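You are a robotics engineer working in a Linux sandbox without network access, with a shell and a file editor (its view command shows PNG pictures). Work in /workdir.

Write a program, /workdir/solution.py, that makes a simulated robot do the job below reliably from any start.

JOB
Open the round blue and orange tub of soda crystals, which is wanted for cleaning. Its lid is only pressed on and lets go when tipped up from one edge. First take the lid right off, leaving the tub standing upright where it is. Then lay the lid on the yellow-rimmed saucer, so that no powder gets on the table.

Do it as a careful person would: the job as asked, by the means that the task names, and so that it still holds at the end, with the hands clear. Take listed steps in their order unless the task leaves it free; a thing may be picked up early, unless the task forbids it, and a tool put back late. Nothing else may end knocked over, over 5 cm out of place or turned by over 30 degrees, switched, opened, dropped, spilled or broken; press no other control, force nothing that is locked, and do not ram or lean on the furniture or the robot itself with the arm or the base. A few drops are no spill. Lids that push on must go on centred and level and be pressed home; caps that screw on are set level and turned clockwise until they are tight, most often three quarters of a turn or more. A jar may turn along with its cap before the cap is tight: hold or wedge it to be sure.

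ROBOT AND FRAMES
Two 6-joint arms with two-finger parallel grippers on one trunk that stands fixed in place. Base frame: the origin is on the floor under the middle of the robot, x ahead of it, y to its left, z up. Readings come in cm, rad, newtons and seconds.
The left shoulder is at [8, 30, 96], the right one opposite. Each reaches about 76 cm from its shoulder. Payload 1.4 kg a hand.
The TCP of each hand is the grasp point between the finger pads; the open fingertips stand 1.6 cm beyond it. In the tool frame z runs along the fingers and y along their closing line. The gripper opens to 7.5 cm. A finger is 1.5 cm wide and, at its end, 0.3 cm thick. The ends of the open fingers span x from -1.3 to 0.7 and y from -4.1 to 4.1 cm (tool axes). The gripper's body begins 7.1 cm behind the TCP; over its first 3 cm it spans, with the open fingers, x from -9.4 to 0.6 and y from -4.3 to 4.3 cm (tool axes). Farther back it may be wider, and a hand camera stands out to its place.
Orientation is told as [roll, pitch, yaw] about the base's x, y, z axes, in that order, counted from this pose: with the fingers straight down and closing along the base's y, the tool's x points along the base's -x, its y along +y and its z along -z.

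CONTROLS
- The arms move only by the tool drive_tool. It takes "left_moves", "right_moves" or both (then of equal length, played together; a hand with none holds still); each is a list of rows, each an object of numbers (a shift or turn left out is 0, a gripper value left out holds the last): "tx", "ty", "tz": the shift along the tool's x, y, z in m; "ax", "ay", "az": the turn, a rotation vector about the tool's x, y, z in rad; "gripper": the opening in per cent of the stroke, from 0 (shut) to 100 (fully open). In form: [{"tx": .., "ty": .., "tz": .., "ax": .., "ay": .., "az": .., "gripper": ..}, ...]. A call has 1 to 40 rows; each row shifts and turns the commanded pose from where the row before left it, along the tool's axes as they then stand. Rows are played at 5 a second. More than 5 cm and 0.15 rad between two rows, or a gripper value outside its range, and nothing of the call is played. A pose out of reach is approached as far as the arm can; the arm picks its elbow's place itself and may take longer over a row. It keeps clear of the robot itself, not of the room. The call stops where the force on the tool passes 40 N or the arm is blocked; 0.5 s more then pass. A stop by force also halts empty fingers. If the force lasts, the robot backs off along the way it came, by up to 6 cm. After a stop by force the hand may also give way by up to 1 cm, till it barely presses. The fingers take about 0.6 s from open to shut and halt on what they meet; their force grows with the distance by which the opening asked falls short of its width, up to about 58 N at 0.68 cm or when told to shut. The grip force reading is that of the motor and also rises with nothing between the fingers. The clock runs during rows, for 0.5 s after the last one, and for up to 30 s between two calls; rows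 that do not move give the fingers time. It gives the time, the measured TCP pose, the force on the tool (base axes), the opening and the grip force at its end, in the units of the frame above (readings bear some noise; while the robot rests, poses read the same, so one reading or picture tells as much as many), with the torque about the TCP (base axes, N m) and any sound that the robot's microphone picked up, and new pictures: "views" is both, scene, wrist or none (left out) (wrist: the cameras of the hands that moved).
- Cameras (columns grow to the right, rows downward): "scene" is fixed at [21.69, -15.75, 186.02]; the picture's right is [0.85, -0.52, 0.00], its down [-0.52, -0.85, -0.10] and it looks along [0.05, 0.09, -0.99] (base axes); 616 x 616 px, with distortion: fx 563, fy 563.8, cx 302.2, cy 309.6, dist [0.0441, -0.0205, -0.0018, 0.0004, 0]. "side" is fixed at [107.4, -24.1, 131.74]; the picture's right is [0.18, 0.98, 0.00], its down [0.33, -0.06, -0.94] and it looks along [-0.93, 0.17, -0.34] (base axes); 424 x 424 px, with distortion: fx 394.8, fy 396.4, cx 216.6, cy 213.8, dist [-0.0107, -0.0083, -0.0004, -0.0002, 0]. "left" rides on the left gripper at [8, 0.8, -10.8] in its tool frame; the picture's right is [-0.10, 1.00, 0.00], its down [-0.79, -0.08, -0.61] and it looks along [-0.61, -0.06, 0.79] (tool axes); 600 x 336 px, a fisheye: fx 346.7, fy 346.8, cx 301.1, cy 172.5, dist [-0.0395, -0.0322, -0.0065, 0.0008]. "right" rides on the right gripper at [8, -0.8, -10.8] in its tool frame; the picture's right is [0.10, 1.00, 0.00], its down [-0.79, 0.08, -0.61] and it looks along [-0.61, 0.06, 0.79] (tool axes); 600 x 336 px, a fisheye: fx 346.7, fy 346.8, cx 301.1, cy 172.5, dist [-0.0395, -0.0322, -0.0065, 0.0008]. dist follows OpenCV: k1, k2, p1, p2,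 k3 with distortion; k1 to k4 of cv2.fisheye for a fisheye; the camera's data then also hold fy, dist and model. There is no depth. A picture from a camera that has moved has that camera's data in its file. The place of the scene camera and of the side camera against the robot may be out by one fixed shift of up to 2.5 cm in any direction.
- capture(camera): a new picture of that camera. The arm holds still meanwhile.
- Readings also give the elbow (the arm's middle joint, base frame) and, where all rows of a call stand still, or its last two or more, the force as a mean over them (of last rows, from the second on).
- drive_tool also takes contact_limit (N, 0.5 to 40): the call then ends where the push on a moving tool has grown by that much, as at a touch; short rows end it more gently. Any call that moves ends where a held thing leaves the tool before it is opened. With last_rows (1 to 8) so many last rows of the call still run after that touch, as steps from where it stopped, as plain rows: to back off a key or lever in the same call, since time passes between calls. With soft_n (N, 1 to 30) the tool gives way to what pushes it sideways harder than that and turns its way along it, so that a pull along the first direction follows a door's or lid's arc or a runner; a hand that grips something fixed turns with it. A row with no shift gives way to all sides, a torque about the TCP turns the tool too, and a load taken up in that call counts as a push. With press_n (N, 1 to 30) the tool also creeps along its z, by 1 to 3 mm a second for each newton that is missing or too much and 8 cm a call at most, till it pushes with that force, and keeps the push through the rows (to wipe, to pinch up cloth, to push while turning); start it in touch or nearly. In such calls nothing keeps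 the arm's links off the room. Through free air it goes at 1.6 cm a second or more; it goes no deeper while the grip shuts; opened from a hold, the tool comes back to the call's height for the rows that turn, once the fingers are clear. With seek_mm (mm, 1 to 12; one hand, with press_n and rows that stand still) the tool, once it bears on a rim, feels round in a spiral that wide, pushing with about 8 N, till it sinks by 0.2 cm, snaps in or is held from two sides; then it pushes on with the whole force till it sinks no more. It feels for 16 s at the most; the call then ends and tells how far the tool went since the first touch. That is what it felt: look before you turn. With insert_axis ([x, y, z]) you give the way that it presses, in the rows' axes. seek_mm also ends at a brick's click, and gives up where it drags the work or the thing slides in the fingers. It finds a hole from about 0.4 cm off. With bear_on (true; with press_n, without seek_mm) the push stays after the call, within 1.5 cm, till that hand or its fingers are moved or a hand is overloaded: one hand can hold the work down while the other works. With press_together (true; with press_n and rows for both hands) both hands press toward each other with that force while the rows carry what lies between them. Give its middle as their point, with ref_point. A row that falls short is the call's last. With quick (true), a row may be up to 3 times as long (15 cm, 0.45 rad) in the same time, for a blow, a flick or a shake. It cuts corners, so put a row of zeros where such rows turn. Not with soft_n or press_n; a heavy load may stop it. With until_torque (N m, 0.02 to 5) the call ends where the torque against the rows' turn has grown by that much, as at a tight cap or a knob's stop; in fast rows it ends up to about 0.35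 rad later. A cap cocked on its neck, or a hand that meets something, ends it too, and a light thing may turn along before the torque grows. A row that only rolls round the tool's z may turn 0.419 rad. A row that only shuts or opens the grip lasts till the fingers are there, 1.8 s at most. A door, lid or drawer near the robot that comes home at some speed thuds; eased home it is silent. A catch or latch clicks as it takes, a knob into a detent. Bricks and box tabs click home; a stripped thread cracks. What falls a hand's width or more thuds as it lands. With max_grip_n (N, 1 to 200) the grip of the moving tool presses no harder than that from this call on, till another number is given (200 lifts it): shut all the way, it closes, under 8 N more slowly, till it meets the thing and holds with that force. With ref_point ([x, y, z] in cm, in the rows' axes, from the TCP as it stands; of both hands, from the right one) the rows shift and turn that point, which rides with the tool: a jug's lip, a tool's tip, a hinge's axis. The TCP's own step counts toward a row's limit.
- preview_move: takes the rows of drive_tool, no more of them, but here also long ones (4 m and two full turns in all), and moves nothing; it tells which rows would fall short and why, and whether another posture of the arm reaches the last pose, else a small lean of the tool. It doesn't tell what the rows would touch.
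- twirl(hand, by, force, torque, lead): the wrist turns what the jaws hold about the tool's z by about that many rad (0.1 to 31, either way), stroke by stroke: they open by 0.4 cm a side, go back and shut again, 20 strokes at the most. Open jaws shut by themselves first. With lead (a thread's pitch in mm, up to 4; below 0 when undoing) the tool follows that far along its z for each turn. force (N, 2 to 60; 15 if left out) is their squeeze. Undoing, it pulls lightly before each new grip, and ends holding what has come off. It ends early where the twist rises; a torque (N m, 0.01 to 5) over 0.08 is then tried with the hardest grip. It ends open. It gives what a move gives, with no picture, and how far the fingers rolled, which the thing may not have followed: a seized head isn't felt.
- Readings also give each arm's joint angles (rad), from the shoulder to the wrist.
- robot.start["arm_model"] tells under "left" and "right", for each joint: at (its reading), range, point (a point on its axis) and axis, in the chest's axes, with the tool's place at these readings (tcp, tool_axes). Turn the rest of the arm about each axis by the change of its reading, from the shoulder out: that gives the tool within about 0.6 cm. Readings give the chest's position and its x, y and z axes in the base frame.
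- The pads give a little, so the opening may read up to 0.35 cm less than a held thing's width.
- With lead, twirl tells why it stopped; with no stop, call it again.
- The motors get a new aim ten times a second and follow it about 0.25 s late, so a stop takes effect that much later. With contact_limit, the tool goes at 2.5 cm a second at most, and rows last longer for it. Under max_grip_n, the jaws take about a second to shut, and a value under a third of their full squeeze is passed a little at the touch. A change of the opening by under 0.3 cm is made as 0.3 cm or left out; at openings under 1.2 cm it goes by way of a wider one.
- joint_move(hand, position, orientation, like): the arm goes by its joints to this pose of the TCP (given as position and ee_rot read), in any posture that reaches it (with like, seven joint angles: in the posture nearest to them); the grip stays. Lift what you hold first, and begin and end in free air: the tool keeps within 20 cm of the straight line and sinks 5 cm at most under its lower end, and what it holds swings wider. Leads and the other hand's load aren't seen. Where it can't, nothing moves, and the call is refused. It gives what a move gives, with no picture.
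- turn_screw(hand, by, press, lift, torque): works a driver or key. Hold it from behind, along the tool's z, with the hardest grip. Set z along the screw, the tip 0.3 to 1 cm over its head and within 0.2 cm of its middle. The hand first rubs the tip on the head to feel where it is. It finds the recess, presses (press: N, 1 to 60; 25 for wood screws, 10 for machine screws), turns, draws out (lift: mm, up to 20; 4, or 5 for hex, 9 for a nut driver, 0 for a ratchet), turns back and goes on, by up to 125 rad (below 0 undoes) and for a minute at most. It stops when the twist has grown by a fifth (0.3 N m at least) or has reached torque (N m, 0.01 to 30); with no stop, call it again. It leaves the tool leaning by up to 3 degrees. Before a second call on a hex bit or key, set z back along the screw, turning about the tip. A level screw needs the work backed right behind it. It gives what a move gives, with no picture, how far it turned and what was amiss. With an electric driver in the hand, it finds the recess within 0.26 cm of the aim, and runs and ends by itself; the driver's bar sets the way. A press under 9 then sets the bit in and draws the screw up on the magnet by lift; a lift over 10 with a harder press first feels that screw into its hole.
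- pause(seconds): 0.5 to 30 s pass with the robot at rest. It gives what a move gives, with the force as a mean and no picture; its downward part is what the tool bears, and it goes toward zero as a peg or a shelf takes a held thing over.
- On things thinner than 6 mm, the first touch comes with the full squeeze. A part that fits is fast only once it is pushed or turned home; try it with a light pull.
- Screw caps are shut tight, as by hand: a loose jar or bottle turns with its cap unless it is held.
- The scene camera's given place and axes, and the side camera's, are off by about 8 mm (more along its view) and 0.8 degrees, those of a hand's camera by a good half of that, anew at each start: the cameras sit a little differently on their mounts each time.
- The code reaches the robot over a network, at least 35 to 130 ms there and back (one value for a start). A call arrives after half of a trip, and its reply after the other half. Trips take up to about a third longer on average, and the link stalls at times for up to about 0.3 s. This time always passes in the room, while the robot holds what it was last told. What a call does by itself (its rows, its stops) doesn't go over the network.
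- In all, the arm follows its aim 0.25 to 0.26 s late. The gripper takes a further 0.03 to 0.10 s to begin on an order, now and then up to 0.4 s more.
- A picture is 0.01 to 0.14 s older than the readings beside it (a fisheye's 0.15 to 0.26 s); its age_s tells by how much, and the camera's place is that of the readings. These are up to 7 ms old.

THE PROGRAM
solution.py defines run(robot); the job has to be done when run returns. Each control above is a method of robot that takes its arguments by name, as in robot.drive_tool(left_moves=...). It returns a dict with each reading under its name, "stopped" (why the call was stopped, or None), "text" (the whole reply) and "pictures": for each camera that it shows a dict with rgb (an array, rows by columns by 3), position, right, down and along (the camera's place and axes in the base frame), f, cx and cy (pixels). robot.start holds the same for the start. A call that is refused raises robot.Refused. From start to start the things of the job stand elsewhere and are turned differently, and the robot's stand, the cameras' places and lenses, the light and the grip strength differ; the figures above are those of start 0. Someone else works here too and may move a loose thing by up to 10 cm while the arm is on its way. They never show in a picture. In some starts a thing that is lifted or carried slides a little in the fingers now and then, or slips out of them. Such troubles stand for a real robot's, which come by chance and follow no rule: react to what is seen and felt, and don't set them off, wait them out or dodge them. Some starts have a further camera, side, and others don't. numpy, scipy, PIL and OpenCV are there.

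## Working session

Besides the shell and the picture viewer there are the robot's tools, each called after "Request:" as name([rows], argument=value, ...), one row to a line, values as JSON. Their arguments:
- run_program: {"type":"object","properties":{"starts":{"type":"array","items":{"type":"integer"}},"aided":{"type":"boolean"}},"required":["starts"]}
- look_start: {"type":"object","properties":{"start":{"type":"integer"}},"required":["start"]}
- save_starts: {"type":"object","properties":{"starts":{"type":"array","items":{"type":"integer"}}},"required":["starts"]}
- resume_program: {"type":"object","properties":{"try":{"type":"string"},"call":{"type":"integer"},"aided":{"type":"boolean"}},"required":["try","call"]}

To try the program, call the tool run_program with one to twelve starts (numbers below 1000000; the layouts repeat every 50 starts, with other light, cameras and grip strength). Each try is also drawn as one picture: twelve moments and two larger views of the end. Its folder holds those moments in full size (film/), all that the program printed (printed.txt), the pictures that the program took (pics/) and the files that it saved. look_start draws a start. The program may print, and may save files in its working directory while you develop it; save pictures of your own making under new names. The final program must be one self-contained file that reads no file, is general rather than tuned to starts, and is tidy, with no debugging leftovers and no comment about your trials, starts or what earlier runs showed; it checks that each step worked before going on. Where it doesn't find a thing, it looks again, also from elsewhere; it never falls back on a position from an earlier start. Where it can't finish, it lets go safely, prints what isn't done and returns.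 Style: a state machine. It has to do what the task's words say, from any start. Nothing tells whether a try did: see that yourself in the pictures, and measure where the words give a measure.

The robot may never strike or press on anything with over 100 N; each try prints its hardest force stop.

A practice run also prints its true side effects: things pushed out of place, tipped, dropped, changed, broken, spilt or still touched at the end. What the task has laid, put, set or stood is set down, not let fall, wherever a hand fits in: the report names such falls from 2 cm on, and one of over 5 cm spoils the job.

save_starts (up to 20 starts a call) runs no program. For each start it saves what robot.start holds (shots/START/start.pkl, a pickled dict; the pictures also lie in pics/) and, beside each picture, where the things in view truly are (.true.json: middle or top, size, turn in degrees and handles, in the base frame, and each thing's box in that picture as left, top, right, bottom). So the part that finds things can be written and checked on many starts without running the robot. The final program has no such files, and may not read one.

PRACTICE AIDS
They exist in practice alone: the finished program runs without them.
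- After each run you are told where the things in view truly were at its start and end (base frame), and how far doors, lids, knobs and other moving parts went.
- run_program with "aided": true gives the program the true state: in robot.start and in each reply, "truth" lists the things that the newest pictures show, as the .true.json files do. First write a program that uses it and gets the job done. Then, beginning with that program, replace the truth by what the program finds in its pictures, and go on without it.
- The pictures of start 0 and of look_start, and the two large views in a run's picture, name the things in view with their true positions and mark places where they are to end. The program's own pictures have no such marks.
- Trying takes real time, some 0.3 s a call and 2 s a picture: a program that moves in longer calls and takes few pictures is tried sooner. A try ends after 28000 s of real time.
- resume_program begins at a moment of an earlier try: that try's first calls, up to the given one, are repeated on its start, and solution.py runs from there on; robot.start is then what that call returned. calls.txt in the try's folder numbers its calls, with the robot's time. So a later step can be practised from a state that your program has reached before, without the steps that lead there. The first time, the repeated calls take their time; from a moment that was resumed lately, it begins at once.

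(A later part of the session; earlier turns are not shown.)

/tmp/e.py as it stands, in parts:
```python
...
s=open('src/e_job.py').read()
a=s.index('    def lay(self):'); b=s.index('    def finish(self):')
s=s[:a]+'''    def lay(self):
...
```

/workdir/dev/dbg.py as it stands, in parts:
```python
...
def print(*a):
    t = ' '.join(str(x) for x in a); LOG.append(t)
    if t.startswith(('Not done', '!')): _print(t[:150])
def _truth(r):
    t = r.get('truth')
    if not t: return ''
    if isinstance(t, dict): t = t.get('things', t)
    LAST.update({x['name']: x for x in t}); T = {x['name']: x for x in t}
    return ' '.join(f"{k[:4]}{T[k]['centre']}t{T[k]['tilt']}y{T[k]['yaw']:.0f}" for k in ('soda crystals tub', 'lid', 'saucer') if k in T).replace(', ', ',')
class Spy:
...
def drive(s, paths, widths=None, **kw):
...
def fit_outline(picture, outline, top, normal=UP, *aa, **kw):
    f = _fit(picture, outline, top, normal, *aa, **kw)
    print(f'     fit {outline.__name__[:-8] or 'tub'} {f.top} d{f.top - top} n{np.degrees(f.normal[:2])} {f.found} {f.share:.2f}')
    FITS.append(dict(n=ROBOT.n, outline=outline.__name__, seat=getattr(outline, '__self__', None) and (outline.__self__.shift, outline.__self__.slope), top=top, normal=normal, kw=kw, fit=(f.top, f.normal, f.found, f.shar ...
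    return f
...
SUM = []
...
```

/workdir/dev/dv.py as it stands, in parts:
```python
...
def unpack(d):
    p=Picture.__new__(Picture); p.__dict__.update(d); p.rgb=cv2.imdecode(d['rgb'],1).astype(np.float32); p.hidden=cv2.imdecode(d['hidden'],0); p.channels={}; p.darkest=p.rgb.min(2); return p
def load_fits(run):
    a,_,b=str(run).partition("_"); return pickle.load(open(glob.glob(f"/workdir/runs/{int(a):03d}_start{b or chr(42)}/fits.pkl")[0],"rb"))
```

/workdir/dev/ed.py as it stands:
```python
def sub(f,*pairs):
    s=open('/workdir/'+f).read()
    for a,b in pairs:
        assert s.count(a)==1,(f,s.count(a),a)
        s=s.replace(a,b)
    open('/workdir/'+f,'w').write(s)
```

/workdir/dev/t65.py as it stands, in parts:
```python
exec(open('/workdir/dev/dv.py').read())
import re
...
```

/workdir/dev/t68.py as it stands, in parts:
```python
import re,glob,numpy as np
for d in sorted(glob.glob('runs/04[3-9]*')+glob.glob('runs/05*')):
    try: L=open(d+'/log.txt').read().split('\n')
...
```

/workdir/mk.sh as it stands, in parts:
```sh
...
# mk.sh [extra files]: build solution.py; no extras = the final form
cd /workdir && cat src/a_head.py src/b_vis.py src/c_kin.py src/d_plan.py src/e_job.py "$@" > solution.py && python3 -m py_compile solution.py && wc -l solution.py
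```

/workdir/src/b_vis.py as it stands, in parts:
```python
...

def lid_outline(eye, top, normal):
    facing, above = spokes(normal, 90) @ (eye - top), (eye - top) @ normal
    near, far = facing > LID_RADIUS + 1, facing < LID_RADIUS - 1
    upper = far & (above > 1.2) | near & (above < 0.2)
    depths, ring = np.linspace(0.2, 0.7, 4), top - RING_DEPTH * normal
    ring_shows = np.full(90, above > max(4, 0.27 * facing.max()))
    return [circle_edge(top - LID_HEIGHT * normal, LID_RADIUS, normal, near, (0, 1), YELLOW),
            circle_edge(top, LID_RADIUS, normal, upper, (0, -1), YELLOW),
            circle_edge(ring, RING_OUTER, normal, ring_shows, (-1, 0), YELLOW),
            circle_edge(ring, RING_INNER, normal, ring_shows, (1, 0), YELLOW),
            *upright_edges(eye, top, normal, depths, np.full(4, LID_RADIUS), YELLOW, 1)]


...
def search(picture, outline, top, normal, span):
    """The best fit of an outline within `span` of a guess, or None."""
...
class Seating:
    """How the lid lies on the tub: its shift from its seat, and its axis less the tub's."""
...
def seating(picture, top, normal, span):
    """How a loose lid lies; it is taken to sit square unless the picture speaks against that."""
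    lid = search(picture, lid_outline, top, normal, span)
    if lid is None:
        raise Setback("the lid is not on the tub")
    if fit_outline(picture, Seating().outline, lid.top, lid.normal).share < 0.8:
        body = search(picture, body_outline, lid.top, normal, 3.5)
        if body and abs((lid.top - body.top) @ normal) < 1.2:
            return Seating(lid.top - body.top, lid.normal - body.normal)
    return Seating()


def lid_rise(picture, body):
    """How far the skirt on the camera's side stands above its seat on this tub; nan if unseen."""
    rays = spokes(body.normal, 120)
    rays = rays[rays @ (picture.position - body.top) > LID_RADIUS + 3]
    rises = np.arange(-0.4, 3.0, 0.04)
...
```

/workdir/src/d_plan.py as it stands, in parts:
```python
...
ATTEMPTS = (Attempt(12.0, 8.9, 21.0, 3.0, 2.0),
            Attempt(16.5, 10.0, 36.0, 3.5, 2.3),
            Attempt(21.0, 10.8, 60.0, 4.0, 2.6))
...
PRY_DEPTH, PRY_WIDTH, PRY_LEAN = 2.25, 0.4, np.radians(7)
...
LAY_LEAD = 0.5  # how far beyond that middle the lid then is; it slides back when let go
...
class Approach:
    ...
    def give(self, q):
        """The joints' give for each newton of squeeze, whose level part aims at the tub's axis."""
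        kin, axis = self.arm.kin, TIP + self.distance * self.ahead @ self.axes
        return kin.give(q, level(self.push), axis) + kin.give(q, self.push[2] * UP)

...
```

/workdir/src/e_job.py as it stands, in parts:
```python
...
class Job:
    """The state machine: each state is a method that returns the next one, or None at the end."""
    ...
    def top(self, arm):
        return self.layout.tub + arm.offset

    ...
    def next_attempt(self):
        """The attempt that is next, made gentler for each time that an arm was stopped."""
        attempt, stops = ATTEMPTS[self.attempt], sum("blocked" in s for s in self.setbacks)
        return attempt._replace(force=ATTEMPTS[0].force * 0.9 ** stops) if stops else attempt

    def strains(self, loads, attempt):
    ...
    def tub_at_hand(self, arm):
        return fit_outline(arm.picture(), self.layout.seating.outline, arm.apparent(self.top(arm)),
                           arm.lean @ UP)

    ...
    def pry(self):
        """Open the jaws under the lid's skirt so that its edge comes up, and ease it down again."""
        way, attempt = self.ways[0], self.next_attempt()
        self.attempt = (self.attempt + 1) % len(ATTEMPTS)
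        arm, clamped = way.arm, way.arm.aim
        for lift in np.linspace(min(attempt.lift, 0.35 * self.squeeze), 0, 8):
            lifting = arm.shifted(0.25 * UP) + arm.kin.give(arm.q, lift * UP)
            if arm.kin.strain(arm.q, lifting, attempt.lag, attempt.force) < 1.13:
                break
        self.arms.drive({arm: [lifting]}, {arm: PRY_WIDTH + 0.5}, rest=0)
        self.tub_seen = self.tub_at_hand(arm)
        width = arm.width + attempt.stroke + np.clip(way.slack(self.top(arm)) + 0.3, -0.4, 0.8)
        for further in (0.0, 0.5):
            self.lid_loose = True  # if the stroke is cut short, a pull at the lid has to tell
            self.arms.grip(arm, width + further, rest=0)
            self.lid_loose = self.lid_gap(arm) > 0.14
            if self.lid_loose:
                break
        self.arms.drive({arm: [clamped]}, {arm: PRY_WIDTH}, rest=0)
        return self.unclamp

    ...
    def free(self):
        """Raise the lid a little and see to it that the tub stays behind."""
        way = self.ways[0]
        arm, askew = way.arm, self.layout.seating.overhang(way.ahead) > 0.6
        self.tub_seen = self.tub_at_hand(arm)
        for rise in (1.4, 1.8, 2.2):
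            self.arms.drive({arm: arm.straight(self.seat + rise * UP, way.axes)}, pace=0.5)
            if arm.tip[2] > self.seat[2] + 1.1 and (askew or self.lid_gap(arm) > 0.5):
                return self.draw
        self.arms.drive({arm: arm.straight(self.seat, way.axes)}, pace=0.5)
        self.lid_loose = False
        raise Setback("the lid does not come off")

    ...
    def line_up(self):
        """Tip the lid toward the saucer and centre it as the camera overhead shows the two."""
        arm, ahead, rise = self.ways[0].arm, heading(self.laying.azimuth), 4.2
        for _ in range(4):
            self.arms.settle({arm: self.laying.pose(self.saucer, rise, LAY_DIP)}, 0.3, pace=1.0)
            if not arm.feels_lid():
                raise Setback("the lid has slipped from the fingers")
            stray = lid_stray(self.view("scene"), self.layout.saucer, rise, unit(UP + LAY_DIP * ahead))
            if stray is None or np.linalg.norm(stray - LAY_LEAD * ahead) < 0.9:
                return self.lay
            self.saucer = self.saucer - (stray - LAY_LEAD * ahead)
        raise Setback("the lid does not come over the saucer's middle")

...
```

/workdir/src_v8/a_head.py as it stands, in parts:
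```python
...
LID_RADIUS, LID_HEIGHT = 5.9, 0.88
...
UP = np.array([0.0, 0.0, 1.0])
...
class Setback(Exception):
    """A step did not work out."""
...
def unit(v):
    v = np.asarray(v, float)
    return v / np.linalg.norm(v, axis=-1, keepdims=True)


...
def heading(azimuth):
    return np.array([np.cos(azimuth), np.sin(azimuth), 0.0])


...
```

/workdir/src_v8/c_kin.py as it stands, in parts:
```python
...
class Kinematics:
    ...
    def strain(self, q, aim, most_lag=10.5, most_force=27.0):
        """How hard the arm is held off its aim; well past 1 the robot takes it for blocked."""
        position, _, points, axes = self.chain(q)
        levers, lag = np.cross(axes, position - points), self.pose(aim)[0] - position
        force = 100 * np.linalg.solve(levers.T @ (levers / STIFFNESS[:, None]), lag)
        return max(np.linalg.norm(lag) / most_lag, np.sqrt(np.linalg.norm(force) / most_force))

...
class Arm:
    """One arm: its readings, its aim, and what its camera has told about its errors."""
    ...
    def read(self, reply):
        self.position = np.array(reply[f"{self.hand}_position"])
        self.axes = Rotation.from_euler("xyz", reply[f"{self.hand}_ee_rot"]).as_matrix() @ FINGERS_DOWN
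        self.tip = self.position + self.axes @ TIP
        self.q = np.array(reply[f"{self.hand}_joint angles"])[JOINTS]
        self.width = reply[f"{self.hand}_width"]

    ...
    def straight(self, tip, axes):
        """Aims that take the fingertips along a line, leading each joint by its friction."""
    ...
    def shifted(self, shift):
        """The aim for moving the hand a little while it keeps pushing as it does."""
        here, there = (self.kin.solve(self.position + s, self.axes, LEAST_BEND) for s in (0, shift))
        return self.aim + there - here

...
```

```bash
cd /workdir && cat > dev/t69.py <<'E'
exec(open('/workdir/dev/dv.py').read())
from multiprocessing import Pool
def one(d):
    try: F=pickle.load(open(d+'/fits.pkl','rb'))
    except Exception: return []
    out=[]; seen=set()
    for f in F:
        if f['outline']!='lid_outline' or f['n'] in seen or f['fit'][3]<0.65: continue
        seen.add(f['n']); p=unpack(f['pic']); top,n=f['fit'][:2]
        b=fit_outline(p,body_outline,top,f['normal'])
        b2=fit_outline(p,body_outline,top,n,reach=(6,4,3),slack=0.4,lean=0.05)
        r=fit_outline(p,Seating().outline,top,n)
        T=f['truth']; tr=(np.array(T['lid']['centre'])-T['soda crystals tub']['centre']-[0,0,5.3],T['lid']['tilt']) if 'lid' in T else (np.zeros(3),-1)
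        def bs(top,n):
            x=fit_outline(p,body_outline,top,n,reach=(3,),slack=0.001,lean=0.0001); return x.share
        out.append((d[5:].replace('_start','_'),f['n'],tr,r.share,bs(r.top,r.normal),[(x.share,x.found,top-x.top,np.degrees(n-x.normal)[:2]) for x in (b,b2)]))
    return out
with Pool(2) as P: R=sum(P.map(one,sorted(glob.glob('runs/04[3-9]*')+glob.glob('runs/05*'))),[])
pickle.dump(R,open('dev/s69.pkl','wb'))
def sh(r): print(r[0],r[1],r[2][0].round(1),r[2][1],f'rigid{r[3]:.2f} body{r[4]:.2f}',*[f'| {s:.2f} {n} {d.round(1)} {a.round(1)}' for s,n,d,a in r[5]])
print(len(R))
for r in R:
    if r[2][1]>1: sh(r)
print()
S=[r for r in R if r[2][1]<=1]
for k in (0,1):
    print(np.percentile([np.linalg.norm(r[5][k][3]) for r in S],[50,80,90,95,100]),np.percentile([np.linalg.norm(r[5][k][2]) for r in S],[50,80,90,95,100]),np.percentile([r[5][k][2][2] for r in S],[0,5,50,95,100]))
for r in sorted(S,key=lambda r:-np.linalg.norm(r[5][1][3]))[:8]: sh(r)
E
timeout 570 python3 dev/t69.py
```

```text
90
043_0 37 [-0.1  0.2  0.3] 3 rigid0.88 body0.51 | 0.86 69 [-0.9 -0.2  1. ] [-2.6  1.8] | 0.86 69 [-0.9 -0.2  1. ] [-2.5  1.8]
043_0 39 [-0.1  0.2  0.3] 3 rigid0.89 body0.50 | 0.78 63 [-2.  -0.4  2.1] [-0.9  3.9] | 0.86 69 [0.  0.2 0.2] [-1.   2.4]
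048_71 109 [ 0.  -0.2  0.4] 4 rigid0.88 body0.53 | 0.93 75 [-0.2 -0.1  0.7] [-0.  -4.3] | 0.93 76 [-0.2 -0.1  0.7] [-0.2 -3.9]
048_71 111 [ 0.  -0.2  0.4] 4 rigid0.95 body0.79 | 0.78 63 [0.2 2.9 4.1] [ 0.5 -5.6] | 0.82 67 [-0.  -0.3  0.3] [-0.7 -3.5]
048_71 121 [ 0.  -0.2  0.4] 4 rigid0.90 body0.63 | 0.82 67 [-0.2  0.4  1.2] [-0.4 -3.4] | 0.83 68 [-0.1  0.3  1.1] [ 0.2 -3.9]
048_71 123 [ 0.  -0.2  0.4] 4 rigid0.91 body0.62 | 0.82 67 [-0.1  0.4  1.2] [ 0.1 -3.2] | 0.83 68 [-0.1  0.3  1.2] [ 0.1 -4. ]
048_71 133 [ 0.  -0.2  0.4] 4 rigid0.89 body0.56 | 0.97 78 [-0.1 -0.1  0.8] [ 0.  -4.5] | 0.97 78 [-0.2 -0.1  0.8] [-0.1 -4.5]
048_71 135 [ 0.  -0.2  0.4] 4 rigid0.91 body0.61 | 0.97 78 [-0.1 -0.2  0.8] [ 0.2 -4.7] | 0.96 77 [-0.1 -0.2  0.8] [ 0.2 -4.7]

[0.75 1.48 1.96 2.13 8.19] [0.29 0.7  2.54 3.92 8.16] [-0.15 -0.07  0.22  2.85  6.08]
[0.63 1.03 1.45 1.67 4.68] [0.19 0.35 0.45 0.51 2.48] [-0.12 -0.06  0.15  0.38  1.57]
043_30 40 [ 0.  0. -0.] 0 rigid0.96 body0.85 | 0.82 80 [-1.   1.8  1.6] [-1.7  4.6] | 0.81 78 [-0.9  1.7  1.6] [-1.8  4.3]
046_121 37 [ 0.  0. -0.] 0 rigid0.92 body0.71 | 0.77 62 [-0.5 -0.   0.3] [-2.4 -0. ] | 0.73 59 [-0.4 -0.   0.3] [-2.  0.]
046_100 38 [ 0.  0. -0.] 0 rigid0.92 body0.85 | 0.81 66 [-1.2 -0.6  1.3] [0.  0.9] | 0.82 66 [0.3 0.1 0. ] [1.8 0.5]
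047_215 66 [0. 0. 0.] -1 rigid0.95 body0.79 | 0.80 65 [-0.3 -0.   0.2] [-2.1 -0.3] | 0.81 66 [-0.2 -0.   0.2] [-1.8 -0.2]
047_215 68 [0. 0. 0.] -1 rigid0.95 body0.78 | 0.81 66 [-0.3 -0.   0.3] [-1.9 -0.4] | 0.81 66 [-0.3 -0.   0.2] [-1.6 -0.4]
048_103 70 [ 0.   0.1 -0. ] 0 rigid0.90 body0.57 | 0.63 52 [-5.3 -1.1  6.1] [-1.  -0.4] | 0.56 45 [ 0.  -0.1 -0.1] [-0.8 -1.4]
047_207 38 [0. 0. 0.] -1 rigid0.89 body0.62 | 0.71 58 [-2.9 -0.5  3.2] [-0.1  0.6] | 0.62 50 [-0.1 -0.1  0.2] [-0.7 -1.3]
048_103 68 [ 0.   0.1 -0. ] 0 rigid0.89 body0.59 | 0.73 59 [-4.1 -1.3  5.9] [ 7.4 -3.5] | 0.59 48 [-0.1 -0.1  0.1] [-0.7 -1.3]
```

```bash
cd /workdir && python3 - <<'E'
exec(open('/workdir/dev/ed.py').read())
sub('src/b_vis.py',
("""            return Seating(lid.top - body.top, lid.normal - body.normal)
    return Seating()
""","""            return Seating(lid.top - body.top, lid.normal - body.normal)
    body = fit_outline(picture, body_outline, lid.top, lid.normal, (6, 4, 3), slack=0.4, lean=0.05)
    slope = lid.normal - body.normal
    tilt = np.linalg.norm(slope)
    if tilt > 0.04 and body.share > 0.7 and np.linalg.norm(lid.top - body.top) < 1.5:
        return Seating(LID_RADIUS * tilt * UP + 0.15 * unit(slope), slope)  # an edge is on the rim
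    return Seating()
"""))
sub('src/e_job.py',
("""        return attempt._replace(force=ATTEMPTS[0].force * 0.9 ** stops) if stops else attempt
""","""        if stops:
            return attempt._replace(force=ATTEMPTS[0].force * 0.9 ** (stops - 1), lift=0.0)
        return attempt
"""),
("""        for lift in np.linspace(min(attempt.lift, 0.35 * self.squeeze), 0, 8):
            lifting = arm.shifted(0.25 * UP) + arm.kin.give(arm.q, lift * UP)
            if arm.kin.strain(arm.q, lifting, attempt.lag, attempt.force) < 1.13:
                break
        self.arms.drive({arm: [lifting]}, {arm: PRY_WIDTH + 0.5}, rest=0)
        self.tub_seen = self.tub_at_hand(arm)
        width = arm.width + attempt.stroke + np.clip(way.slack(self.top(arm)) + 0.3, -0.4, 0.8)
""","""        for lift in np.arange(min(attempt.lift, 0.35 * self.squeeze), 0, -0.4):
            lifting = arm.shifted(0.25 * UP) + arm.kin.give(arm.q, lift * UP)
            if arm.kin.strain(arm.q, lifting, attempt.lag, attempt.force) < 1.13:
                self.arms.drive({arm: [lifting]}, {arm: PRY_WIDTH + 0.5}, rest=0)
                break
        self.tub_seen = self.tub_at_hand(arm)
        slack = np.clip(way.slack(self.top(arm)) + 0.3, -0.4, 0.8)
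        width = PRY_WIDTH + 0.5 + attempt.stroke + slack
"""),
("""        for rise in (1.4, 1.8, 2.2):
            self.arms.drive({arm: arm.straight(self.seat + rise * UP, way.axes)}, pace=0.5)
""","""        for rise, back in ((1.4, 0.0), (1.8, 0.15), (2.2, 0.3), (2.8, 0.3)):
            tip = self.seat + rise * UP - back * way.ahead  # the lower finger must not rub the wall
            self.arms.drive({arm: arm.straight(tip, way.axes)}, pace=0.5)
"""))
E
./mk.sh dev/dbg.py
```

```text
1502 solution.py
```

Request:
run_program(starts=[2,52,102,152,71,153,219,220,222,223,225,226], aided=true)

```text
start 2: the program ran to its end; ended at 199 s after 130 calls; force stops 0; side effects: none; picture: runs/049_start2/film.png
truly, at the start (base frame, cm): soda crystals tub middle [67.5, -23.2, 94.0], turned -27.0 degrees; lid middle [67.5, -23.2, 99.2], turned -27.0 degrees; saucer middle [58.6, -0.1, 89.5], turned 140.0 degrees; round stool seat middle [14.0, -61.0, 64.3], turned to -0.0 degrees (shut -1350.0, open 4050.0)
truly, at the end (base frame, cm): soda crystals tub middle [67.1, -22.7, 94.0], turned -27.0 degrees; lid middle [56.6, -0.2, 90.8], turned 47.0 degrees; saucer middle [57.9, 0.2, 89.5], turned 141.0 degrees
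truly, parts that move: round stool seat turns from -1350 (shut) to 4050 (open) degrees: -0 at the start, -0 to -0 on the way, -0 at the end
! pry: stopped in row 2 (left hand): the arm was blocked (hand on s
! E Q12+ lid off 1.4 z90.8 t7 n130

start 52: the program ran to its end; ended at 246 s after 160 calls; force stops 0; side effects: none; picture: runs/049_start52/film.png
truly, at the start (base frame, cm): soda crystals tub middle [67.5, -23.2, 94.0], turned -27.0 degrees; lid middle [67.5, -23.2, 99.2], turned -27.0 degrees; saucer middle [58.6, -0.1, 89.5], turned 140.0 degrees; round stool seat middle [14.0, -61.0, 64.3], turned to -0.0 degrees (shut -1350.0, open 4050.0)
truly, at the end (base frame, cm): soda crystals tub middle [68.3, -22.6, 94.0], turned -26.0 degrees; lid middle [57.8, -0.6, 90.7], turned 8.0 degrees; saucer middle [59.0, 0.1, 89.5], turned 139.0 degrees
truly, parts that move: round stool seat turns from -1350 (shut) to 4050 (open) degrees: -0 at the start, -0 to -0 on the way, -0 at the end
! pry: stopped in row 1 (left hand): the arm was blocked (hand on s
! free: the lid does not come off
! E Q10+ lid off 1.4 z90.7 t6 n160

start 102: the program ran to its end; ended at 158 s after 104 calls; force stops 0; side effects: none; picture: runs/049_start102/film.png
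truly, at the start (base frame, cm): soda crystals tub middle [67.5, -23.2, 94.0], turned -27.0 degrees; lid middle [67.5, -23.2, 99.2], turned -27.0 degrees; saucer middle [58.6, -0.1, 89.5], turned 140.0 degrees; round stool seat middle [14.0, -61.0, 64.3], turned to -0.0 degrees (shut -1350.0, open 4050.0)
truly, at the end (base frame, cm): soda crystals tub middle [67.1, -22.2, 94.0], turned -26.0 degrees; lid middle [57.9, -0.8, 90.8], turned 24.0 degrees; saucer middle [59.0, 0.0, 89.5], turned 139.0 degrees
truly, parts that move: round stool seat turns from -1350 (shut) to 4050 (open) degrees: -0 at the start, -0 to -0 on the way, -0 at the end
! E Q10+ lid off 1.4 z90.8 t7 n104

start 152: the program ran to its end; ended at 166 s after 108 calls; force stops 0; side effects: none; picture: runs/049_start152/film.png
truly, at the start (base frame, cm): soda crystals tub middle [67.5, -23.2, 94.0], turned -27.0 degrees; lid middle [67.5, -23.2, 99.2], turned -27.0 degrees; saucer middle [58.6, -0.1, 89.5], turned 140.0 degrees; round stool seat middle [14.0, -61.0, 64.3], turned to -0.0 degrees (shut -1350.0, open 4050.0)
truly, at the end (base frame, cm): soda crystals tub middle [67.4, -22.2, 94.0], turned -31.0 degrees; lid middle [57.9, -0.7, 90.8], turned 17.0 degrees; saucer middle [59.1, 0.0, 89.5], turned 139.0 degrees
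truly, parts that move: round stool seat turns from -1350 (shut) to 4050 (open) degrees: -0 at the start, -0 to -0 on the way, -0 at the end
! E Q12+ lid off 1.4 z90.8 t6 n108

start 71: the program ran to its end; ended at 151 s after 98 calls; force stops 0; side effects: none; picture: runs/049_start71/film.png
truly, at the start (base frame, cm): soda crystals tub middle [72.1, -10.9, 94.0], turned -17.0 degrees; lid middle [72.1, -10.9, 99.2], turned -17.0 degrees; saucer middle [54.4, -0.5, 89.5], turned -26.0 degrees; ramekin middle [80.0, -40.4, 90.9], turned -90.0 degrees; round stool seat middle [24.0, -61.0, 64.3], turned to -0.0 degrees (shut -1350.0, open 4050.0)
truly, at the end (base frame, cm): soda crystals tub middle [70.9, -10.7, 94.0], turned -21.0 degrees; lid middle [53.4, -0.3, 90.7], turned 45.0 degrees; saucer middle [54.8, -0.4, 89.5], turned -22.0 degrees
truly, parts that move: round stool seat turns from -1350 (shut) to 4050 (open) degrees: -0 at the start, -0 to -0 on the way, -0 at the end
! E Q11+ lid off 1.4 z90.7 t7 n98

start 153: the program ran to its end; ended at 157 s after 108 calls; force stops 0; side effects: none; picture: runs/049_start153/film.png
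truly, at the start (base frame, cm): soda crystals tub middle [68.9, -20.8, 94.0], turned -126.0 degrees; lid middle [68.9, -20.8, 99.2], turned -126.0 degrees; saucer middle [64.4, -1.7, 89.5], turned -156.0 degrees; round stool seat middle [14.0, -61.0, 64.3], turned to -0.0 degrees (shut -1350.0, open 4050.0)
truly, at the end (base frame, cm): soda crystals tub middle [68.6, -20.3, 94.0], turned -122.0 degrees; lid middle [63.3, -0.8, 90.8], turned -96.0 degrees; saucer middle [64.3, -1.6, 89.5], turned -155.0 degrees
truly, parts that move: round stool seat turns from -1350 (shut) to 4050 (open) degrees: -0 at the start, -0 to -0 on the way, -0 at the end
! E Q10+ lid off 1.3 z90.8 t5 n108

start 219: the program ran to its end; ended at 119 s after 79 calls; force stops 0; side effects: none; picture: runs/049_start219/film.png
truly, at the start (base frame, cm): soda crystals tub middle [60.0, -8.4, 94.0], turned 76.0 degrees; lid middle [60.0, -8.4, 99.2], turned 76.0 degrees; saucer middle [63.5, 20.3, 89.5], turned -73.0 degrees; monitor power button middle [40.8, -81.6, 103.6], slid to -0.0 (shut 0.0, open 0.2); round stool seat middle [9.0, -56.0, 64.3], turned to -0.0 degrees (shut -1350.0, open 4050.0)
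truly, at the end (base frame, cm): soda crystals tub middle [60.3, -8.7, 94.0], turned 74.0 degrees; lid middle [62.4, 20.6, 90.7], turned 103.0 degrees; saucer middle [63.6, 20.2, 89.5], turned -76.0 degrees; ramekin middle [65.0, -31.2, 90.9], turned -90.0 degrees
truly, parts that move: monitor power button slides from 0 (shut) to 2 (open) mm: -0 at the start, -0 to -0 on the way, -0 at the end; round stool seat turns from -1350 (shut) to 4050 (open) degrees: -0 at the start, -0 to -0 on the way, -0 at the end
! Q12+ lid off 1.3 z90.7 t7 n79

start 220: the program ran to its end; ended at 130 s after 87 calls; force stops 0; side effects: none; picture: runs/049_start220/film.png
truly, at the start (base frame, cm): soda crystals tub middle [54.6, -16.8, 94.0], turned 36.0 degrees; lid middle [54.6, -16.8, 99.2], turned 36.0 degrees; saucer middle [59.3, 23.1, 89.5], turned -125.0 degrees; round stool seat middle [14.0, -51.0, 64.3], turned to -0.0 degrees (shut -1350.0, open 4050.0); ramekin middle [70.0, -31.4, 90.9], turned -90.0 degrees
truly, at the end (base frame, cm): soda crystals tub middle [54.9, -17.2, 94.0], turned 33.0 degrees; lid middle [60.9, 23.2, 90.7], turned 104.0 degrees; saucer middle [59.9, 22.9, 89.5], turned -125.0 degrees; ramekin middle [70.0, -31.4, 90.9], turned -90.0 degrees
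truly, parts that move: round stool seat turns from -1350 (shut) to 4050 (open) degrees: -0 at the start, -0 to -0 on the way, -0 at the end
! Q12+ lid off 1.0 z90.7 t5 n87

start 222: the program ran to its end; ended at 121 s after 75 calls; force stops 0; side effects: none; picture: runs/049_start222/film.png
truly, at the start (base frame, cm): soda crystals tub middle [45.8, -10.9, 94.0], turned 82.0 degrees; lid middle [45.8, -10.9, 99.2], turned 82.0 degrees; saucer middle [54.1, 17.3, 89.5], turned -142.0 degrees; round stool seat middle [14.0, -56.0, 64.3], turned to -0.0 degrees (shut -1350.0, open 4050.0); ramekin middle [70.0, -31.2, 90.9], turned -90.0 degrees
truly, at the end (base frame, cm): soda crystals tub middle [46.2, -11.4, 94.0], turned 79.0 degrees; lid middle [53.3, 17.9, 90.8], turned 102.0 degrees; saucer middle [54.2, 17.0, 89.5], turned -147.0 degrees; ramekin middle [70.0, -31.2, 90.9], turned -90.0 degrees
truly, parts that move: round stool seat turns from -1350 (shut) to 4050 (open) degrees: -0 at the start, -0 to -0 on the way, -0 at the end
! Q12+ lid off 1.3 z90.8 t8 n75

start 223: the program ran to its end; ended at 119 s after 76 calls; force stops 0; side effects: none; picture: runs/049_start223/film.png
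truly, at the start (base frame, cm): soda crystals tub middle [55.7, -9.3, 94.0], turned -48.0 degrees; lid middle [55.7, -9.3, 99.2], turned -48.0 degrees; saucer middle [43.6, 16.7, 89.5], turned -164.0 degrees; monitor power button middle [40.8, -81.6, 103.6], slid to -0.0 (shut 0.0, open 0.2); round stool seat middle [9.0, -56.0, 64.3], turned to -0.0 degrees (shut -1350.0, open 4050.0)
truly, at the end (base frame, cm): soda crystals tub middle [56.6, -9.5, 94.0], turned -50.0 degrees; lid middle [43.0, 15.8, 90.8], turned -12.0 degrees; saucer middle [44.0, 16.8, 89.5], turned -165.0 degrees; monitor power button middle [40.8, -81.6, 103.6], slid to -0.0 (shut 0.0, open 0.2); ramekin middle [65.0, -28.4, 90.9], turned -90.0 degrees
truly, parts that move: monitor power button slides from 0 (shut) to 2 (open) mm: -0 at the start, -0 to -0 on the way, -0 at the end; round stool seat turns from -1350 (shut) to 4050 (open) degrees: -0 at the start, -0 to -0 on the way, -0 at the end
! Q12+ lid off 1.4 z90.8 t7 n76

start 225: the program ran to its end; ended at 125 s after 79 calls; force stops 0; side effects: none; picture: runs/049_start225/film.png
truly, at the start (base frame, cm): soda crystals tub middle [59.9, -7.1, 94.0], turned -91.0 degrees; lid middle [59.9, -7.1, 99.2], turned -91.0 degrees; saucer middle [62.6, 14.6, 89.5], turned -48.0 degrees; monitor power button middle [40.8, -86.6, 103.6], slid to -0.0 (shut 0.0, open 0.2); ramekin middle [65.0, -35.0, 90.9], turned -90.0 degrees; round stool seat middle [9.0, -61.0, 64.3], turned to -0.0 degrees (shut -1350.0, open 4050.0)
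truly, at the end (base frame, cm): soda crystals tub middle [60.3, -7.1, 94.0], turned -94.0 degrees; lid middle [62.2, 15.5, 90.7], turned -77.0 degrees; saucer middle [62.6, 14.6, 89.5], turned -49.0 degrees; ramekin middle [65.0, -35.0, 90.9], turned -90.0 degrees; monitor power button middle [40.8, -86.6, 103.6], slid to -0.0 (shut 0.0, open 0.2)
truly, parts that move: monitor power button slides from 0 (shut) to 2 (open) mm: -0 at the start, -0 to -0 on the way, -0 at the end; round stool seat turns from -1350 (shut) to 4050 (open) degrees: -0 at the start, -0 to -0 on the way, -0 at the end
! Q12+ lid off 1.0 z90.7 t4 n79

start 226: the program ran to its end; ended at 126 s after 80 calls; force stops 0; side effects: none; picture: runs/049_start226/film.png
truly, at the start (base frame, cm): soda crystals tub middle [62.7, -20.2, 94.0], turned 173.0 degrees; lid middle [62.7, -20.2, 99.2], turned 173.0 degrees; saucer middle [54.2, 10.3, 89.5], turned 72.0 degrees; round stool seat middle [14.0, -41.0, 64.3], turned to -0.0 degrees (shut -1350.0, open 4050.0); ramekin middle [70.0, -35.9, 90.9], turned -90.0 degrees
truly, at the end (base frame, cm): soda crystals tub middle [63.4, -20.5, 94.0], turned 169.0 degrees; lid middle [53.0, 9.6, 90.8], turned -156.0 degrees; saucer middle [54.2, 10.3, 89.5], turned 71.0 degrees; monitor power button middle [45.8, -66.6, 103.6], slid to -0.0 (shut 0.0, open 0.2); ramekin middle [70.0, -35.9, 90.9], turned -90.0 degrees
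truly, parts that move: round stool seat turns from -1350 (shut) to 4050 (open) degrees: -0 at the start, -0 to -0 on the way, -0 at the end; monitor power button slides from 0 (shut) to 2 (open) mm: -0 at the start, -0 to -0 on the way, -0 at the end
! Q12+ lid off 1.4 z90.8 t8 n80
```

```bash
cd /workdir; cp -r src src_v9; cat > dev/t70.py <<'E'
import re,glob,numpy as np
A=[];B=[]
for d in sorted(glob.glob('runs/04[1-9]*')+glob.glob('runs/05*')):
    try: L=open(d+'/log.txt').read().split('\n')
    except: continue
    st=None; m=[]
    for l in L:
        if re.fullmatch('[a-z_]+',l): st=l
        if ' cap ' in l: m=[]
        if 'marks' in l: m.append(float(l.split()[-1]))
        if 'stray' in l and st=='line_up':
            A.append((d[5:],m,'None' in l))
print(len(A)); print([a for a in A if a[2]])
print(np.sort([a[1][0] for a in A])[:10], np.sort([a[1][1] for a in A if len(a[1])>1])[:10])
E
python3 dev/t70.py
cat > dev/f_inj.py <<'E'

import os, re
_m = re.search(r'start(\d+)', os.getcwd()); VARIANT, LAY = divmod(int(_m[1]), 50); VARIANT %= 10
SUM.append(f'var{VARIANT}')
DIR = heading(LAY * 2.4)
COUNT = {}
def _after(name, nth, fn):
    g = getattr(Job, name)
    def h(s, *a, **k):
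        v = g(s, *a, **k); COUNT[name] = COUNT.get(name, 0) + 1
        if COUNT[name] == nth: print('   INJECT', name, DIR); fn(s)
        return v
    setattr(Job, name, h)
def _tub(s): s.layout.tub = s.layout.tub + 9.5 * DIR
def _sau(s): s.layout.saucer = s.layout.saucer + 9.5 * DIR
def _late(s): s.saucer = s.saucer + 8 * DIR; s.layout.saucer = s.layout.saucer + 8 * DIR
if VARIANT == 0: _after('survey', 1, _tub)
if VARIANT == 1: _after('survey', 2, _sau)
if VARIANT == 2: _after('survey', 2, _tub)
if VARIANT == 3:
    _mv = Job.move_to
    def move_to(s, gap, **k):
        if 'widths' in k and not COUNT:
            COUNT['x'] = 1; print('   INJECT descent', DIR)
            for a in s.arms.both: a.offset = a.offset + 4.5 * DIR
        return _mv(s, gap, **k)
    Job.move_to = move_to
if VARIANT == 4: _after('carry', 1, _late)
if VARIANT == 5:
    _loc = Arm.locate
    def locate(s, p, outline, *a):
        if outline is saucer_outline:
            COUNT['s'] = COUNT.get('s', 0) + 1
            if COUNT['s'] <= 2: return None
        return _loc(s, p, outline, *a)
    Arm.locate = locate
E
```

```text
92
[]
[0.53 0.54 0.56 0.56 0.56 0.57 0.59 0.6  0.64 0.64] [0.29 0.29 0.29 0.29 0.3  0.3  0.3  0.3  0.31 0.31]
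```

```bash
cd /workdir && python3 - <<'E'
exec(open('/workdir/dev/ed.py').read())
sub('src/e_job.py',
("""            if stray is None or np.linalg.norm(stray - LAY_LEAD * ahead) < 0.9:
""","""            if stray is None and unseen not in self.setbacks:
                raise Setback(unseen)
            if stray is None or np.linalg.norm(stray - LAY_LEAD * ahead) < 0.9:
"""),
("""        arm, ahead, rise = self.ways[0].arm, heading(self.laying.azimuth), 4.2
""","""        arm, ahead, rise = self.ways[0].arm, heading(self.laying.azimuth), 4.2
        unseen = "the saucer does not show under the lid"  # a second time, the hand's camera decides
"""))
E
./mk.sh dev/dbg.py dev/f_inj.py
```

```text
1541 solution.py
```

Request:
run_program(starts=[27,28,79,80,131,132,183,184,235,227,278,279], aided=true)

```text
start 27: the program ran to its end; ended at 121 s after 79 calls; force stops 0; side effects: none; picture: runs/050_start27/film.png
truly, at the start (base frame, cm): soda crystals tub middle [54.1, -11.2, 94.0], turned -32.0 degrees; lid middle [54.1, -11.2, 99.2], turned -32.0 degrees; saucer middle [68.3, 6.6, 89.5], turned 87.0 degrees; monitor power button middle [40.8, -81.6, 103.6], slid to -0.0 (shut 0.0, open 0.2); round stool seat middle [9.0, -56.0, 64.3], turned to -0.0 degrees (shut -1350.0, open 4050.0)
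truly, at the end (base frame, cm): soda crystals tub middle [54.6, -11.7, 94.0], turned -37.0 degrees; lid middle [69.0, 6.0, 90.7], turned 1.0 degrees; saucer middle [68.3, 6.6, 89.5], turned 87.0 degrees; ramekin middle [69.5, -42.0, 90.9], turned -90.0 degrees
truly, parts that move: monitor power button slides from 0 (shut) to 2 (open) mm: -0 at the start, -0 to -0 on the way, -0 at the end; round stool seat turns from -1350 (shut) to 4050 (open) degrees: -0 at the start, -0 to -0 on the way, -0 at the end
! var0 Q12+ lid off 0.9 z90.7 t5 n79

start 28: the program ran to its end; ended at 121 s after 75 calls; force stops 0; side effects: none; picture: runs/050_start28/film.png
truly, at the start (base frame, cm): soda crystals tub middle [43.9, -15.5, 94.0], turned -158.0 degrees; lid middle [43.9, -15.5, 99.2], turned -158.0 degrees; saucer middle [38.9, 5.6, 89.5], turned 161.0 degrees; monitor power button middle [40.8, -81.6, 103.6], slid to -0.0 (shut 0.0, open 0.2); round stool seat middle [9.0, -56.0, 64.3], turned to -0.0 degrees (shut -1350.0, open 4050.0); ramekin middle [65.0, -47.2, 90.9], turned -90.0 degrees
truly, at the end (base frame, cm): soda crystals tub middle [44.4, -15.4, 94.0], turned -158.0 degrees; lid middle [38.3, 5.1, 90.8], turned -160.0 degrees; saucer middle [39.4, 6.1, 89.5], turned 164.0 degrees; monitor power button middle [40.8, -81.6, 103.6], slid to -0.0 (shut 0.0, open 0.2); ramekin middle [65.0, -47.2, 90.9], turned -90.0 degrees
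truly, parts that move: monitor power button slides from 0 (shut) to 2 (open) mm: -0 at the start, -0 to -0 on the way, -0 at the end; round stool seat turns from -1350 (shut) to 4050 (open) degrees: -0 at the start, -0 to -0 on the way, -0 at the end
! var0 Q12+ lid off 1.5 z90.8 t7 n75

start 79: the program ran to its end; ended at 126 s after 78 calls; force stops 0; side effects: none; picture: runs/050_start79/film.png
truly, at the start (base frame, cm): soda crystals tub middle [57.7, -20.5, 94.0], turned -35.0 degrees; lid middle [57.7, -20.5, 99.2], turned -35.0 degrees; saucer middle [68.7, 8.8, 89.5], turned -167.0 degrees; ramekin middle [70.0, -35.7, 90.9], turned -90.0 degrees; round stool seat middle [14.0, -61.0, 64.3], turned to -0.0 degrees (shut -1350.0, open 4050.0)
truly, at the end (base frame, cm): soda crystals tub middle [58.0, -21.1, 94.0], turned -37.0 degrees; lid middle [67.6, 9.3, 90.8], turned 14.0 degrees; saucer middle [68.8, 8.8, 89.5], turned -168.0 degrees; ramekin middle [70.0, -35.7, 90.9], turned -90.0 degrees
truly, parts that move: round stool seat turns from -1350 (shut) to 4050 (open) degrees: -0 at the start, -0 to -0 on the way, -0 at the end
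! var1 Q12+ lid off 1.3 z90.8 t7 n78

start 80: the program ran to its end; ended at 124 s after 81 calls; force stops 0; side effects: none; picture: runs/050_start80/film.png
truly, at the start (base frame, cm): soda crystals tub middle [38.3, -19.8, 94.0], turned -169.0 degrees; lid middle [38.3, -19.8, 99.2], turned -169.0 degrees; saucer middle [46.1, 6.4, 89.5], turned 75.0 degrees; ramekin middle [53.7, -42.0, 90.9], turned -90.0 degrees; monitor power button middle [40.8, -81.6, 103.6], slid to -0.0 (shut 0.0, open 0.2); round stool seat middle [9.0, -56.0, 64.3], turned to -0.0 degrees (shut -1350.0, open 4050.0)
truly, at the end (base frame, cm): soda crystals tub middle [38.6, -20.4, 94.0], turned -171.0 degrees; lid middle [45.7, 7.7, 90.8], turned -152.0 degrees; saucer middle [46.1, 6.3, 89.5], turned 72.0 degrees; ramekin middle [53.7, -42.0, 90.9], turned -90.0 degrees; monitor power button middle [40.8, -81.6, 103.6], slid to -0.0 (shut 0.0, open 0.2)
truly, parts that move: monitor power button slides from 0 (shut) to 2 (open) mm: -0 at the start, -0 to -0 on the way, -0 at the end; round stool seat turns from -1350 (shut) to 4050 (open) degrees: -0 at the start, -0 to -0 on the way, -0 at the end
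! var1 Q12+ lid off 1.5 z90.8 t7 n81

start 131: the program ran to its end; ended at 194 s after 105 calls; force stops 0; side effects: none; picture: runs/050_start131/film.png
truly, at the start (base frame, cm): soda crystals tub middle [66.2, -12.2, 94.0], turned -33.0 degrees; lid middle [66.2, -12.2, 99.2], turned -33.0 degrees; saucer middle [46.9, 16.2, 89.5], turned 89.0 degrees; ramekin middle [65.0, -39.9, 90.9], turned -90.0 degrees; monitor power button middle [40.8, -86.6, 103.6], slid to -0.0 (shut 0.0, open 0.2); round stool seat middle [9.0, -61.0, 64.3], turned to -0.0 degrees (shut -1350.0, open 4050.0)
truly, at the end (base frame, cm): soda crystals tub middle [67.7, -12.5, 94.0], turned -41.0 degrees; lid middle [45.7, 15.3, 90.8], turned -8.0 degrees; saucer middle [47.0, 16.2, 89.5], turned 87.0 degrees; ramekin middle [65.0, -39.9, 90.9], turned -90.0 degrees; monitor power button middle [40.8, -86.6, 103.6], slid to -0.0 (shut 0.0, open 0.2)
truly, parts that move: monitor power button slides from 0 (shut) to 2 (open) mm: -0 at the start, -0 to -0 on the way, -0 at the end; round stool seat turns from -1350 (shut) to 4050 (open) degrees: -0 at the start, -0 to -0 on the way, -0 at the end
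! carry: the saucer is not where it was
! carry: the saucer is not where it was
! var2 Q12+ lid off 1.6 z90.8 t8 n105

start 132: the program ran to its end; ended at 200 s after 121 calls; force stops 0; side effects: none; picture: runs/050_start132/film.png
truly, at the start (base frame, cm): soda crystals tub middle [53.7, -12.9, 94.0], turned 88.0 degrees; lid middle [53.7, -12.9, 99.2], turned 88.0 degrees; saucer middle [62.3, 16.2, 89.5], turned 80.0 degrees; round stool seat middle [14.0, -41.0, 64.3], turned to -0.0 degrees (shut -1350.0, open 4050.0); ramekin middle [70.0, -35.5, 90.9], turned -90.0 degrees; monitor power button middle [45.8, -66.6, 103.6], slid to -0.0 (shut 0.0, open 0.2)
truly, at the end (base frame, cm): soda crystals tub middle [54.1, -13.5, 94.0], turned 86.0 degrees; lid middle [61.6, 16.8, 90.7], turned 76.0 degrees; saucer middle [62.8, 16.2, 89.5], turned 80.0 degrees; monitor power button middle [45.8, -66.6, 103.6], slid to -0.0 (shut 0.0, open 0.2); ramekin middle [70.0, -35.5, 90.9], turned -90.0 degrees
truly, parts that move: round stool seat turns from -1350 (shut) to 4050 (open) degrees: -0 at the start, -0 to -0 on the way, -0 at the end; monitor power button slides from 0 (shut) to 2 (open) mm: -0 at the start, -0 to -0 on the way, -0 at the end
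! carry: the saucer is not where it was
! carry: the saucer is not where it was
! var2 Q12+ lid off 1.3 z90.7 t6 n121

start 183: the program ran to its end; ended at 150 s after 105 calls; force stops 0; side effects: none; picture: runs/050_start183/film.png
truly, at the start (base frame, cm): soda crystals tub middle [40.3, -11.7, 94.0], turned 162.0 degrees; lid middle [40.3, -11.7, 99.2], turned 162.0 degrees; saucer middle [38.7, 10.9, 89.5], turned 66.0 degrees; ramekin middle [52.1, -42.0, 90.9], turned -90.0 degrees; monitor power button middle [40.8, -81.6, 103.6], slid to -0.0 (shut 0.0, open 0.2); round stool seat middle [9.0, -56.0, 64.3], turned to -0.0 degrees (shut -1350.0, open 4050.0)
truly, at the end (base frame, cm): soda crystals tub middle [41.8, -12.8, 94.0], turned 148.0 degrees; lid middle [38.2, 10.6, 90.7], turned 148.0 degrees; saucer middle [39.1, 11.5, 89.5], turned 67.0 degrees; ramekin middle [52.1, -42.0, 90.9], turned -90.0 degrees; monitor power button middle [40.8, -81.6, 103.6], slid to -0.0 (shut 0.0, open 0.2)
truly, parts that move: monitor power button slides from 0 (shut) to 2 (open) mm: -0 at the start, -0 to -0 on the way, -0 at the end; round stool seat turns from -1350 (shut) to 4050 (open) degrees: -0 at the start, -0 to -0 on the way, -0 at the end
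! var3 Q12- Q16+ lid off 1.3 z90.7 t5 n105

start 184: the program ran to its end; ended at 175 s after 122 calls; force stops 0; side effects: none; picture: runs/050_start184/film.png
truly, at the start (base frame, cm): soda crystals tub middle [49.8, 5.4, 94.0], turned -89.0 degrees; lid middle [49.8, 5.4, 99.2], turned -89.0 degrees; saucer middle [52.9, 21.9, 89.5], turned -1.0 degrees; round stool seat middle [14.0, -56.0, 64.3], turned to -0.0 degrees (shut -1350.0, open 4050.0); ramekin middle [70.0, -29.8, 90.9], turned -90.0 degrees
truly, at the end (base frame, cm): soda crystals tub middle [50.8, 4.8, 94.0], turned -95.0 degrees; lid middle [52.1, 22.1, 90.7], turned -87.0 degrees; saucer middle [53.3, 21.5, 89.5], turned -2.0 degrees; ramekin middle [70.0, -29.8, 90.9], turned -90.0 degrees
truly, parts that move: round stool seat turns from -1350 (shut) to 4050 (open) degrees: -0 at the start, -0 to -0 on the way, -0 at the end
! clamp: the tub and its lid are not where they were
! var3 Q12- Q16+ lid off 1.3 z90.7 t5 n122

start 235: the program ran to its end; ended at 123 s after 79 calls; force stops 0; side effects: none; picture: runs/050_start235/film.png
truly, at the start (base frame, cm): soda crystals tub middle [39.4, -16.4, 94.0], turned 106.0 degrees; lid middle [39.4, -16.4, 99.2], turned 106.0 degrees; saucer middle [41.8, 15.5, 89.5], turned -106.0 degrees; ramekin middle [52.5, -47.0, 90.9], turned -90.0 degrees; round stool seat middle [9.0, -61.0, 64.3], turned to -0.0 degrees (shut -1350.0, open 4050.0)
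truly, at the end (base frame, cm): soda crystals tub middle [39.4, -17.0, 94.0], turned 103.0 degrees; lid middle [41.2, 16.1, 90.7], turned 140.0 degrees; saucer middle [42.0, 15.2, 89.5], turned -110.0 degrees; ramekin middle [52.5, -47.0, 90.9], turned -90.0 degrees
truly, parts that move: round stool seat turns from -1350 (shut) to 4050 (open) degrees: -0 at the start, -0 to -0 on the way, -0 at the end
! var4 Q12+ lid off 1.2 z90.7 t6 n79

start 227: the program ran to its end; ended at 141 s after 85 calls; force stops 0; side effects: none; picture: runs/050_start227/film.png
truly, at the start (base frame, cm): soda crystals tub middle [54.1, -11.2, 94.0], turned -32.0 degrees; lid middle [54.1, -11.2, 99.2], turned -32.0 degrees; saucer middle [68.3, 6.6, 89.5], turned 87.0 degrees; monitor power button middle [40.8, -81.6, 103.6], slid to -0.0 (shut 0.0, open 0.2); round stool seat middle [9.0, -56.0, 64.3], turned to -0.0 degrees (shut -1350.0, open 4050.0)
truly, at the end (base frame, cm): soda crystals tub middle [54.4, -11.4, 94.0], turned -34.0 degrees; lid middle [67.2, 7.5, 90.8], turned -4.0 degrees; saucer middle [68.3, 6.7, 89.5], turned 87.0 degrees; ramekin middle [69.5, -42.0, 90.9], turned -90.0 degrees
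truly, parts that move: monitor power button slides from 0 (shut) to 2 (open) mm: -0 at the start, -0 to -0 on the way, -0 at the end; round stool seat turns from -1350 (shut) to 4050 (open) degrees: -0 at the start, -0 to -0 on the way, -0 at the end
! var4 Q12+ lid off 1.4 z90.8 t7 n85

start 278: the program ran to its end; ended at 318 s after 182 calls; force stops 0; side effects: none; picture: runs/050_start278/film.png
truly, at the start (base frame, cm): soda crystals tub middle [43.9, -15.5, 94.0], turned -158.0 degrees; lid middle [43.9, -15.5, 99.2], turned -158.0 degrees; saucer middle [38.9, 5.6, 89.5], turned 161.0 degrees; monitor power button middle [40.8, -81.6, 103.6], slid to -0.0 (shut 0.0, open 0.2); round stool seat middle [9.0, -56.0, 64.3], turned to -0.0 degrees (shut -1350.0, open 4050.0); ramekin middle [65.0, -47.2, 90.9], turned -90.0 degrees
truly, at the end (base frame, cm): soda crystals tub middle [44.3, -15.6, 94.0], turned -159.0 degrees; lid middle [42.6, -18.6, 99.5], turned -164.0 degrees; saucer middle [38.9, 5.6, 89.5], turned 161.0 degrees; monitor power button middle [40.8, -81.6, 103.6], slid to -0.0 (shut 0.0, open 0.2); ramekin middle [65.0, -47.2, 90.9], turned -90.0 degrees
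truly, parts that move: monitor power button slides from 0 (shut) to 2 (open) mm: -0 at the start, -0 to -0 on the way, -0 at the end; round stool seat turns from -1350 (shut) to 4050 (open) degrees: -0 at the start, -0 to -0 on the way, -0 at the end
! carry: the saucer is not where it was
! carry: the saucer is not where it was
! pinch: the tub and its lid are not where they were
! pinch: the tub and its lid are not where they were
! pinch: the tub and its lid are not where they were
! pinch: the tub and its lid are not where they were
! pinch: the tub and its lid are not where they were
! pinch: the tub and its lid are not where they were
Not done: take the lid off the tub and lay it on the saucer (the tub and its lid are not where they were).
! var5 Q12- Q16+ lid off 24.5 z99.5 t9 n182

start 279: the program ran to its end; ended at 186 s after 104 calls; force stops 0; side effects: none; picture: runs/050_start279/film.png
truly, at the start (base frame, cm): soda crystals tub middle [57.7, -20.5, 94.0], turned -35.0 degrees; lid middle [57.7, -20.5, 99.2], turned -35.0 degrees; saucer middle [68.7, 8.8, 89.5], turned -167.0 degrees; ramekin middle [70.0, -35.7, 90.9], turned -90.0 degrees; round stool seat middle [14.0, -61.0, 64.3], turned to -0.0 degrees (shut -1350.0, open 4050.0)
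truly, at the end (base frame, cm): soda crystals tub middle [58.2, -21.4, 94.0], turned -37.0 degrees; lid middle [67.5, 9.1, 90.7], turned -8.0 degrees; saucer middle [68.8, 8.7, 89.5], turned -168.0 degrees; ramekin middle [70.0, -35.7, 90.9], turned -90.0 degrees
truly, parts that move: round stool seat turns from -1350 (shut) to 4050 (open) degrees: -0 at the start, -0 to -0 on the way, -0 at the end
! carry: the saucer is not where it was
! carry: the saucer is not where it was
! var5 Q12+ lid off 1.4 z90.7 t7 n104
```

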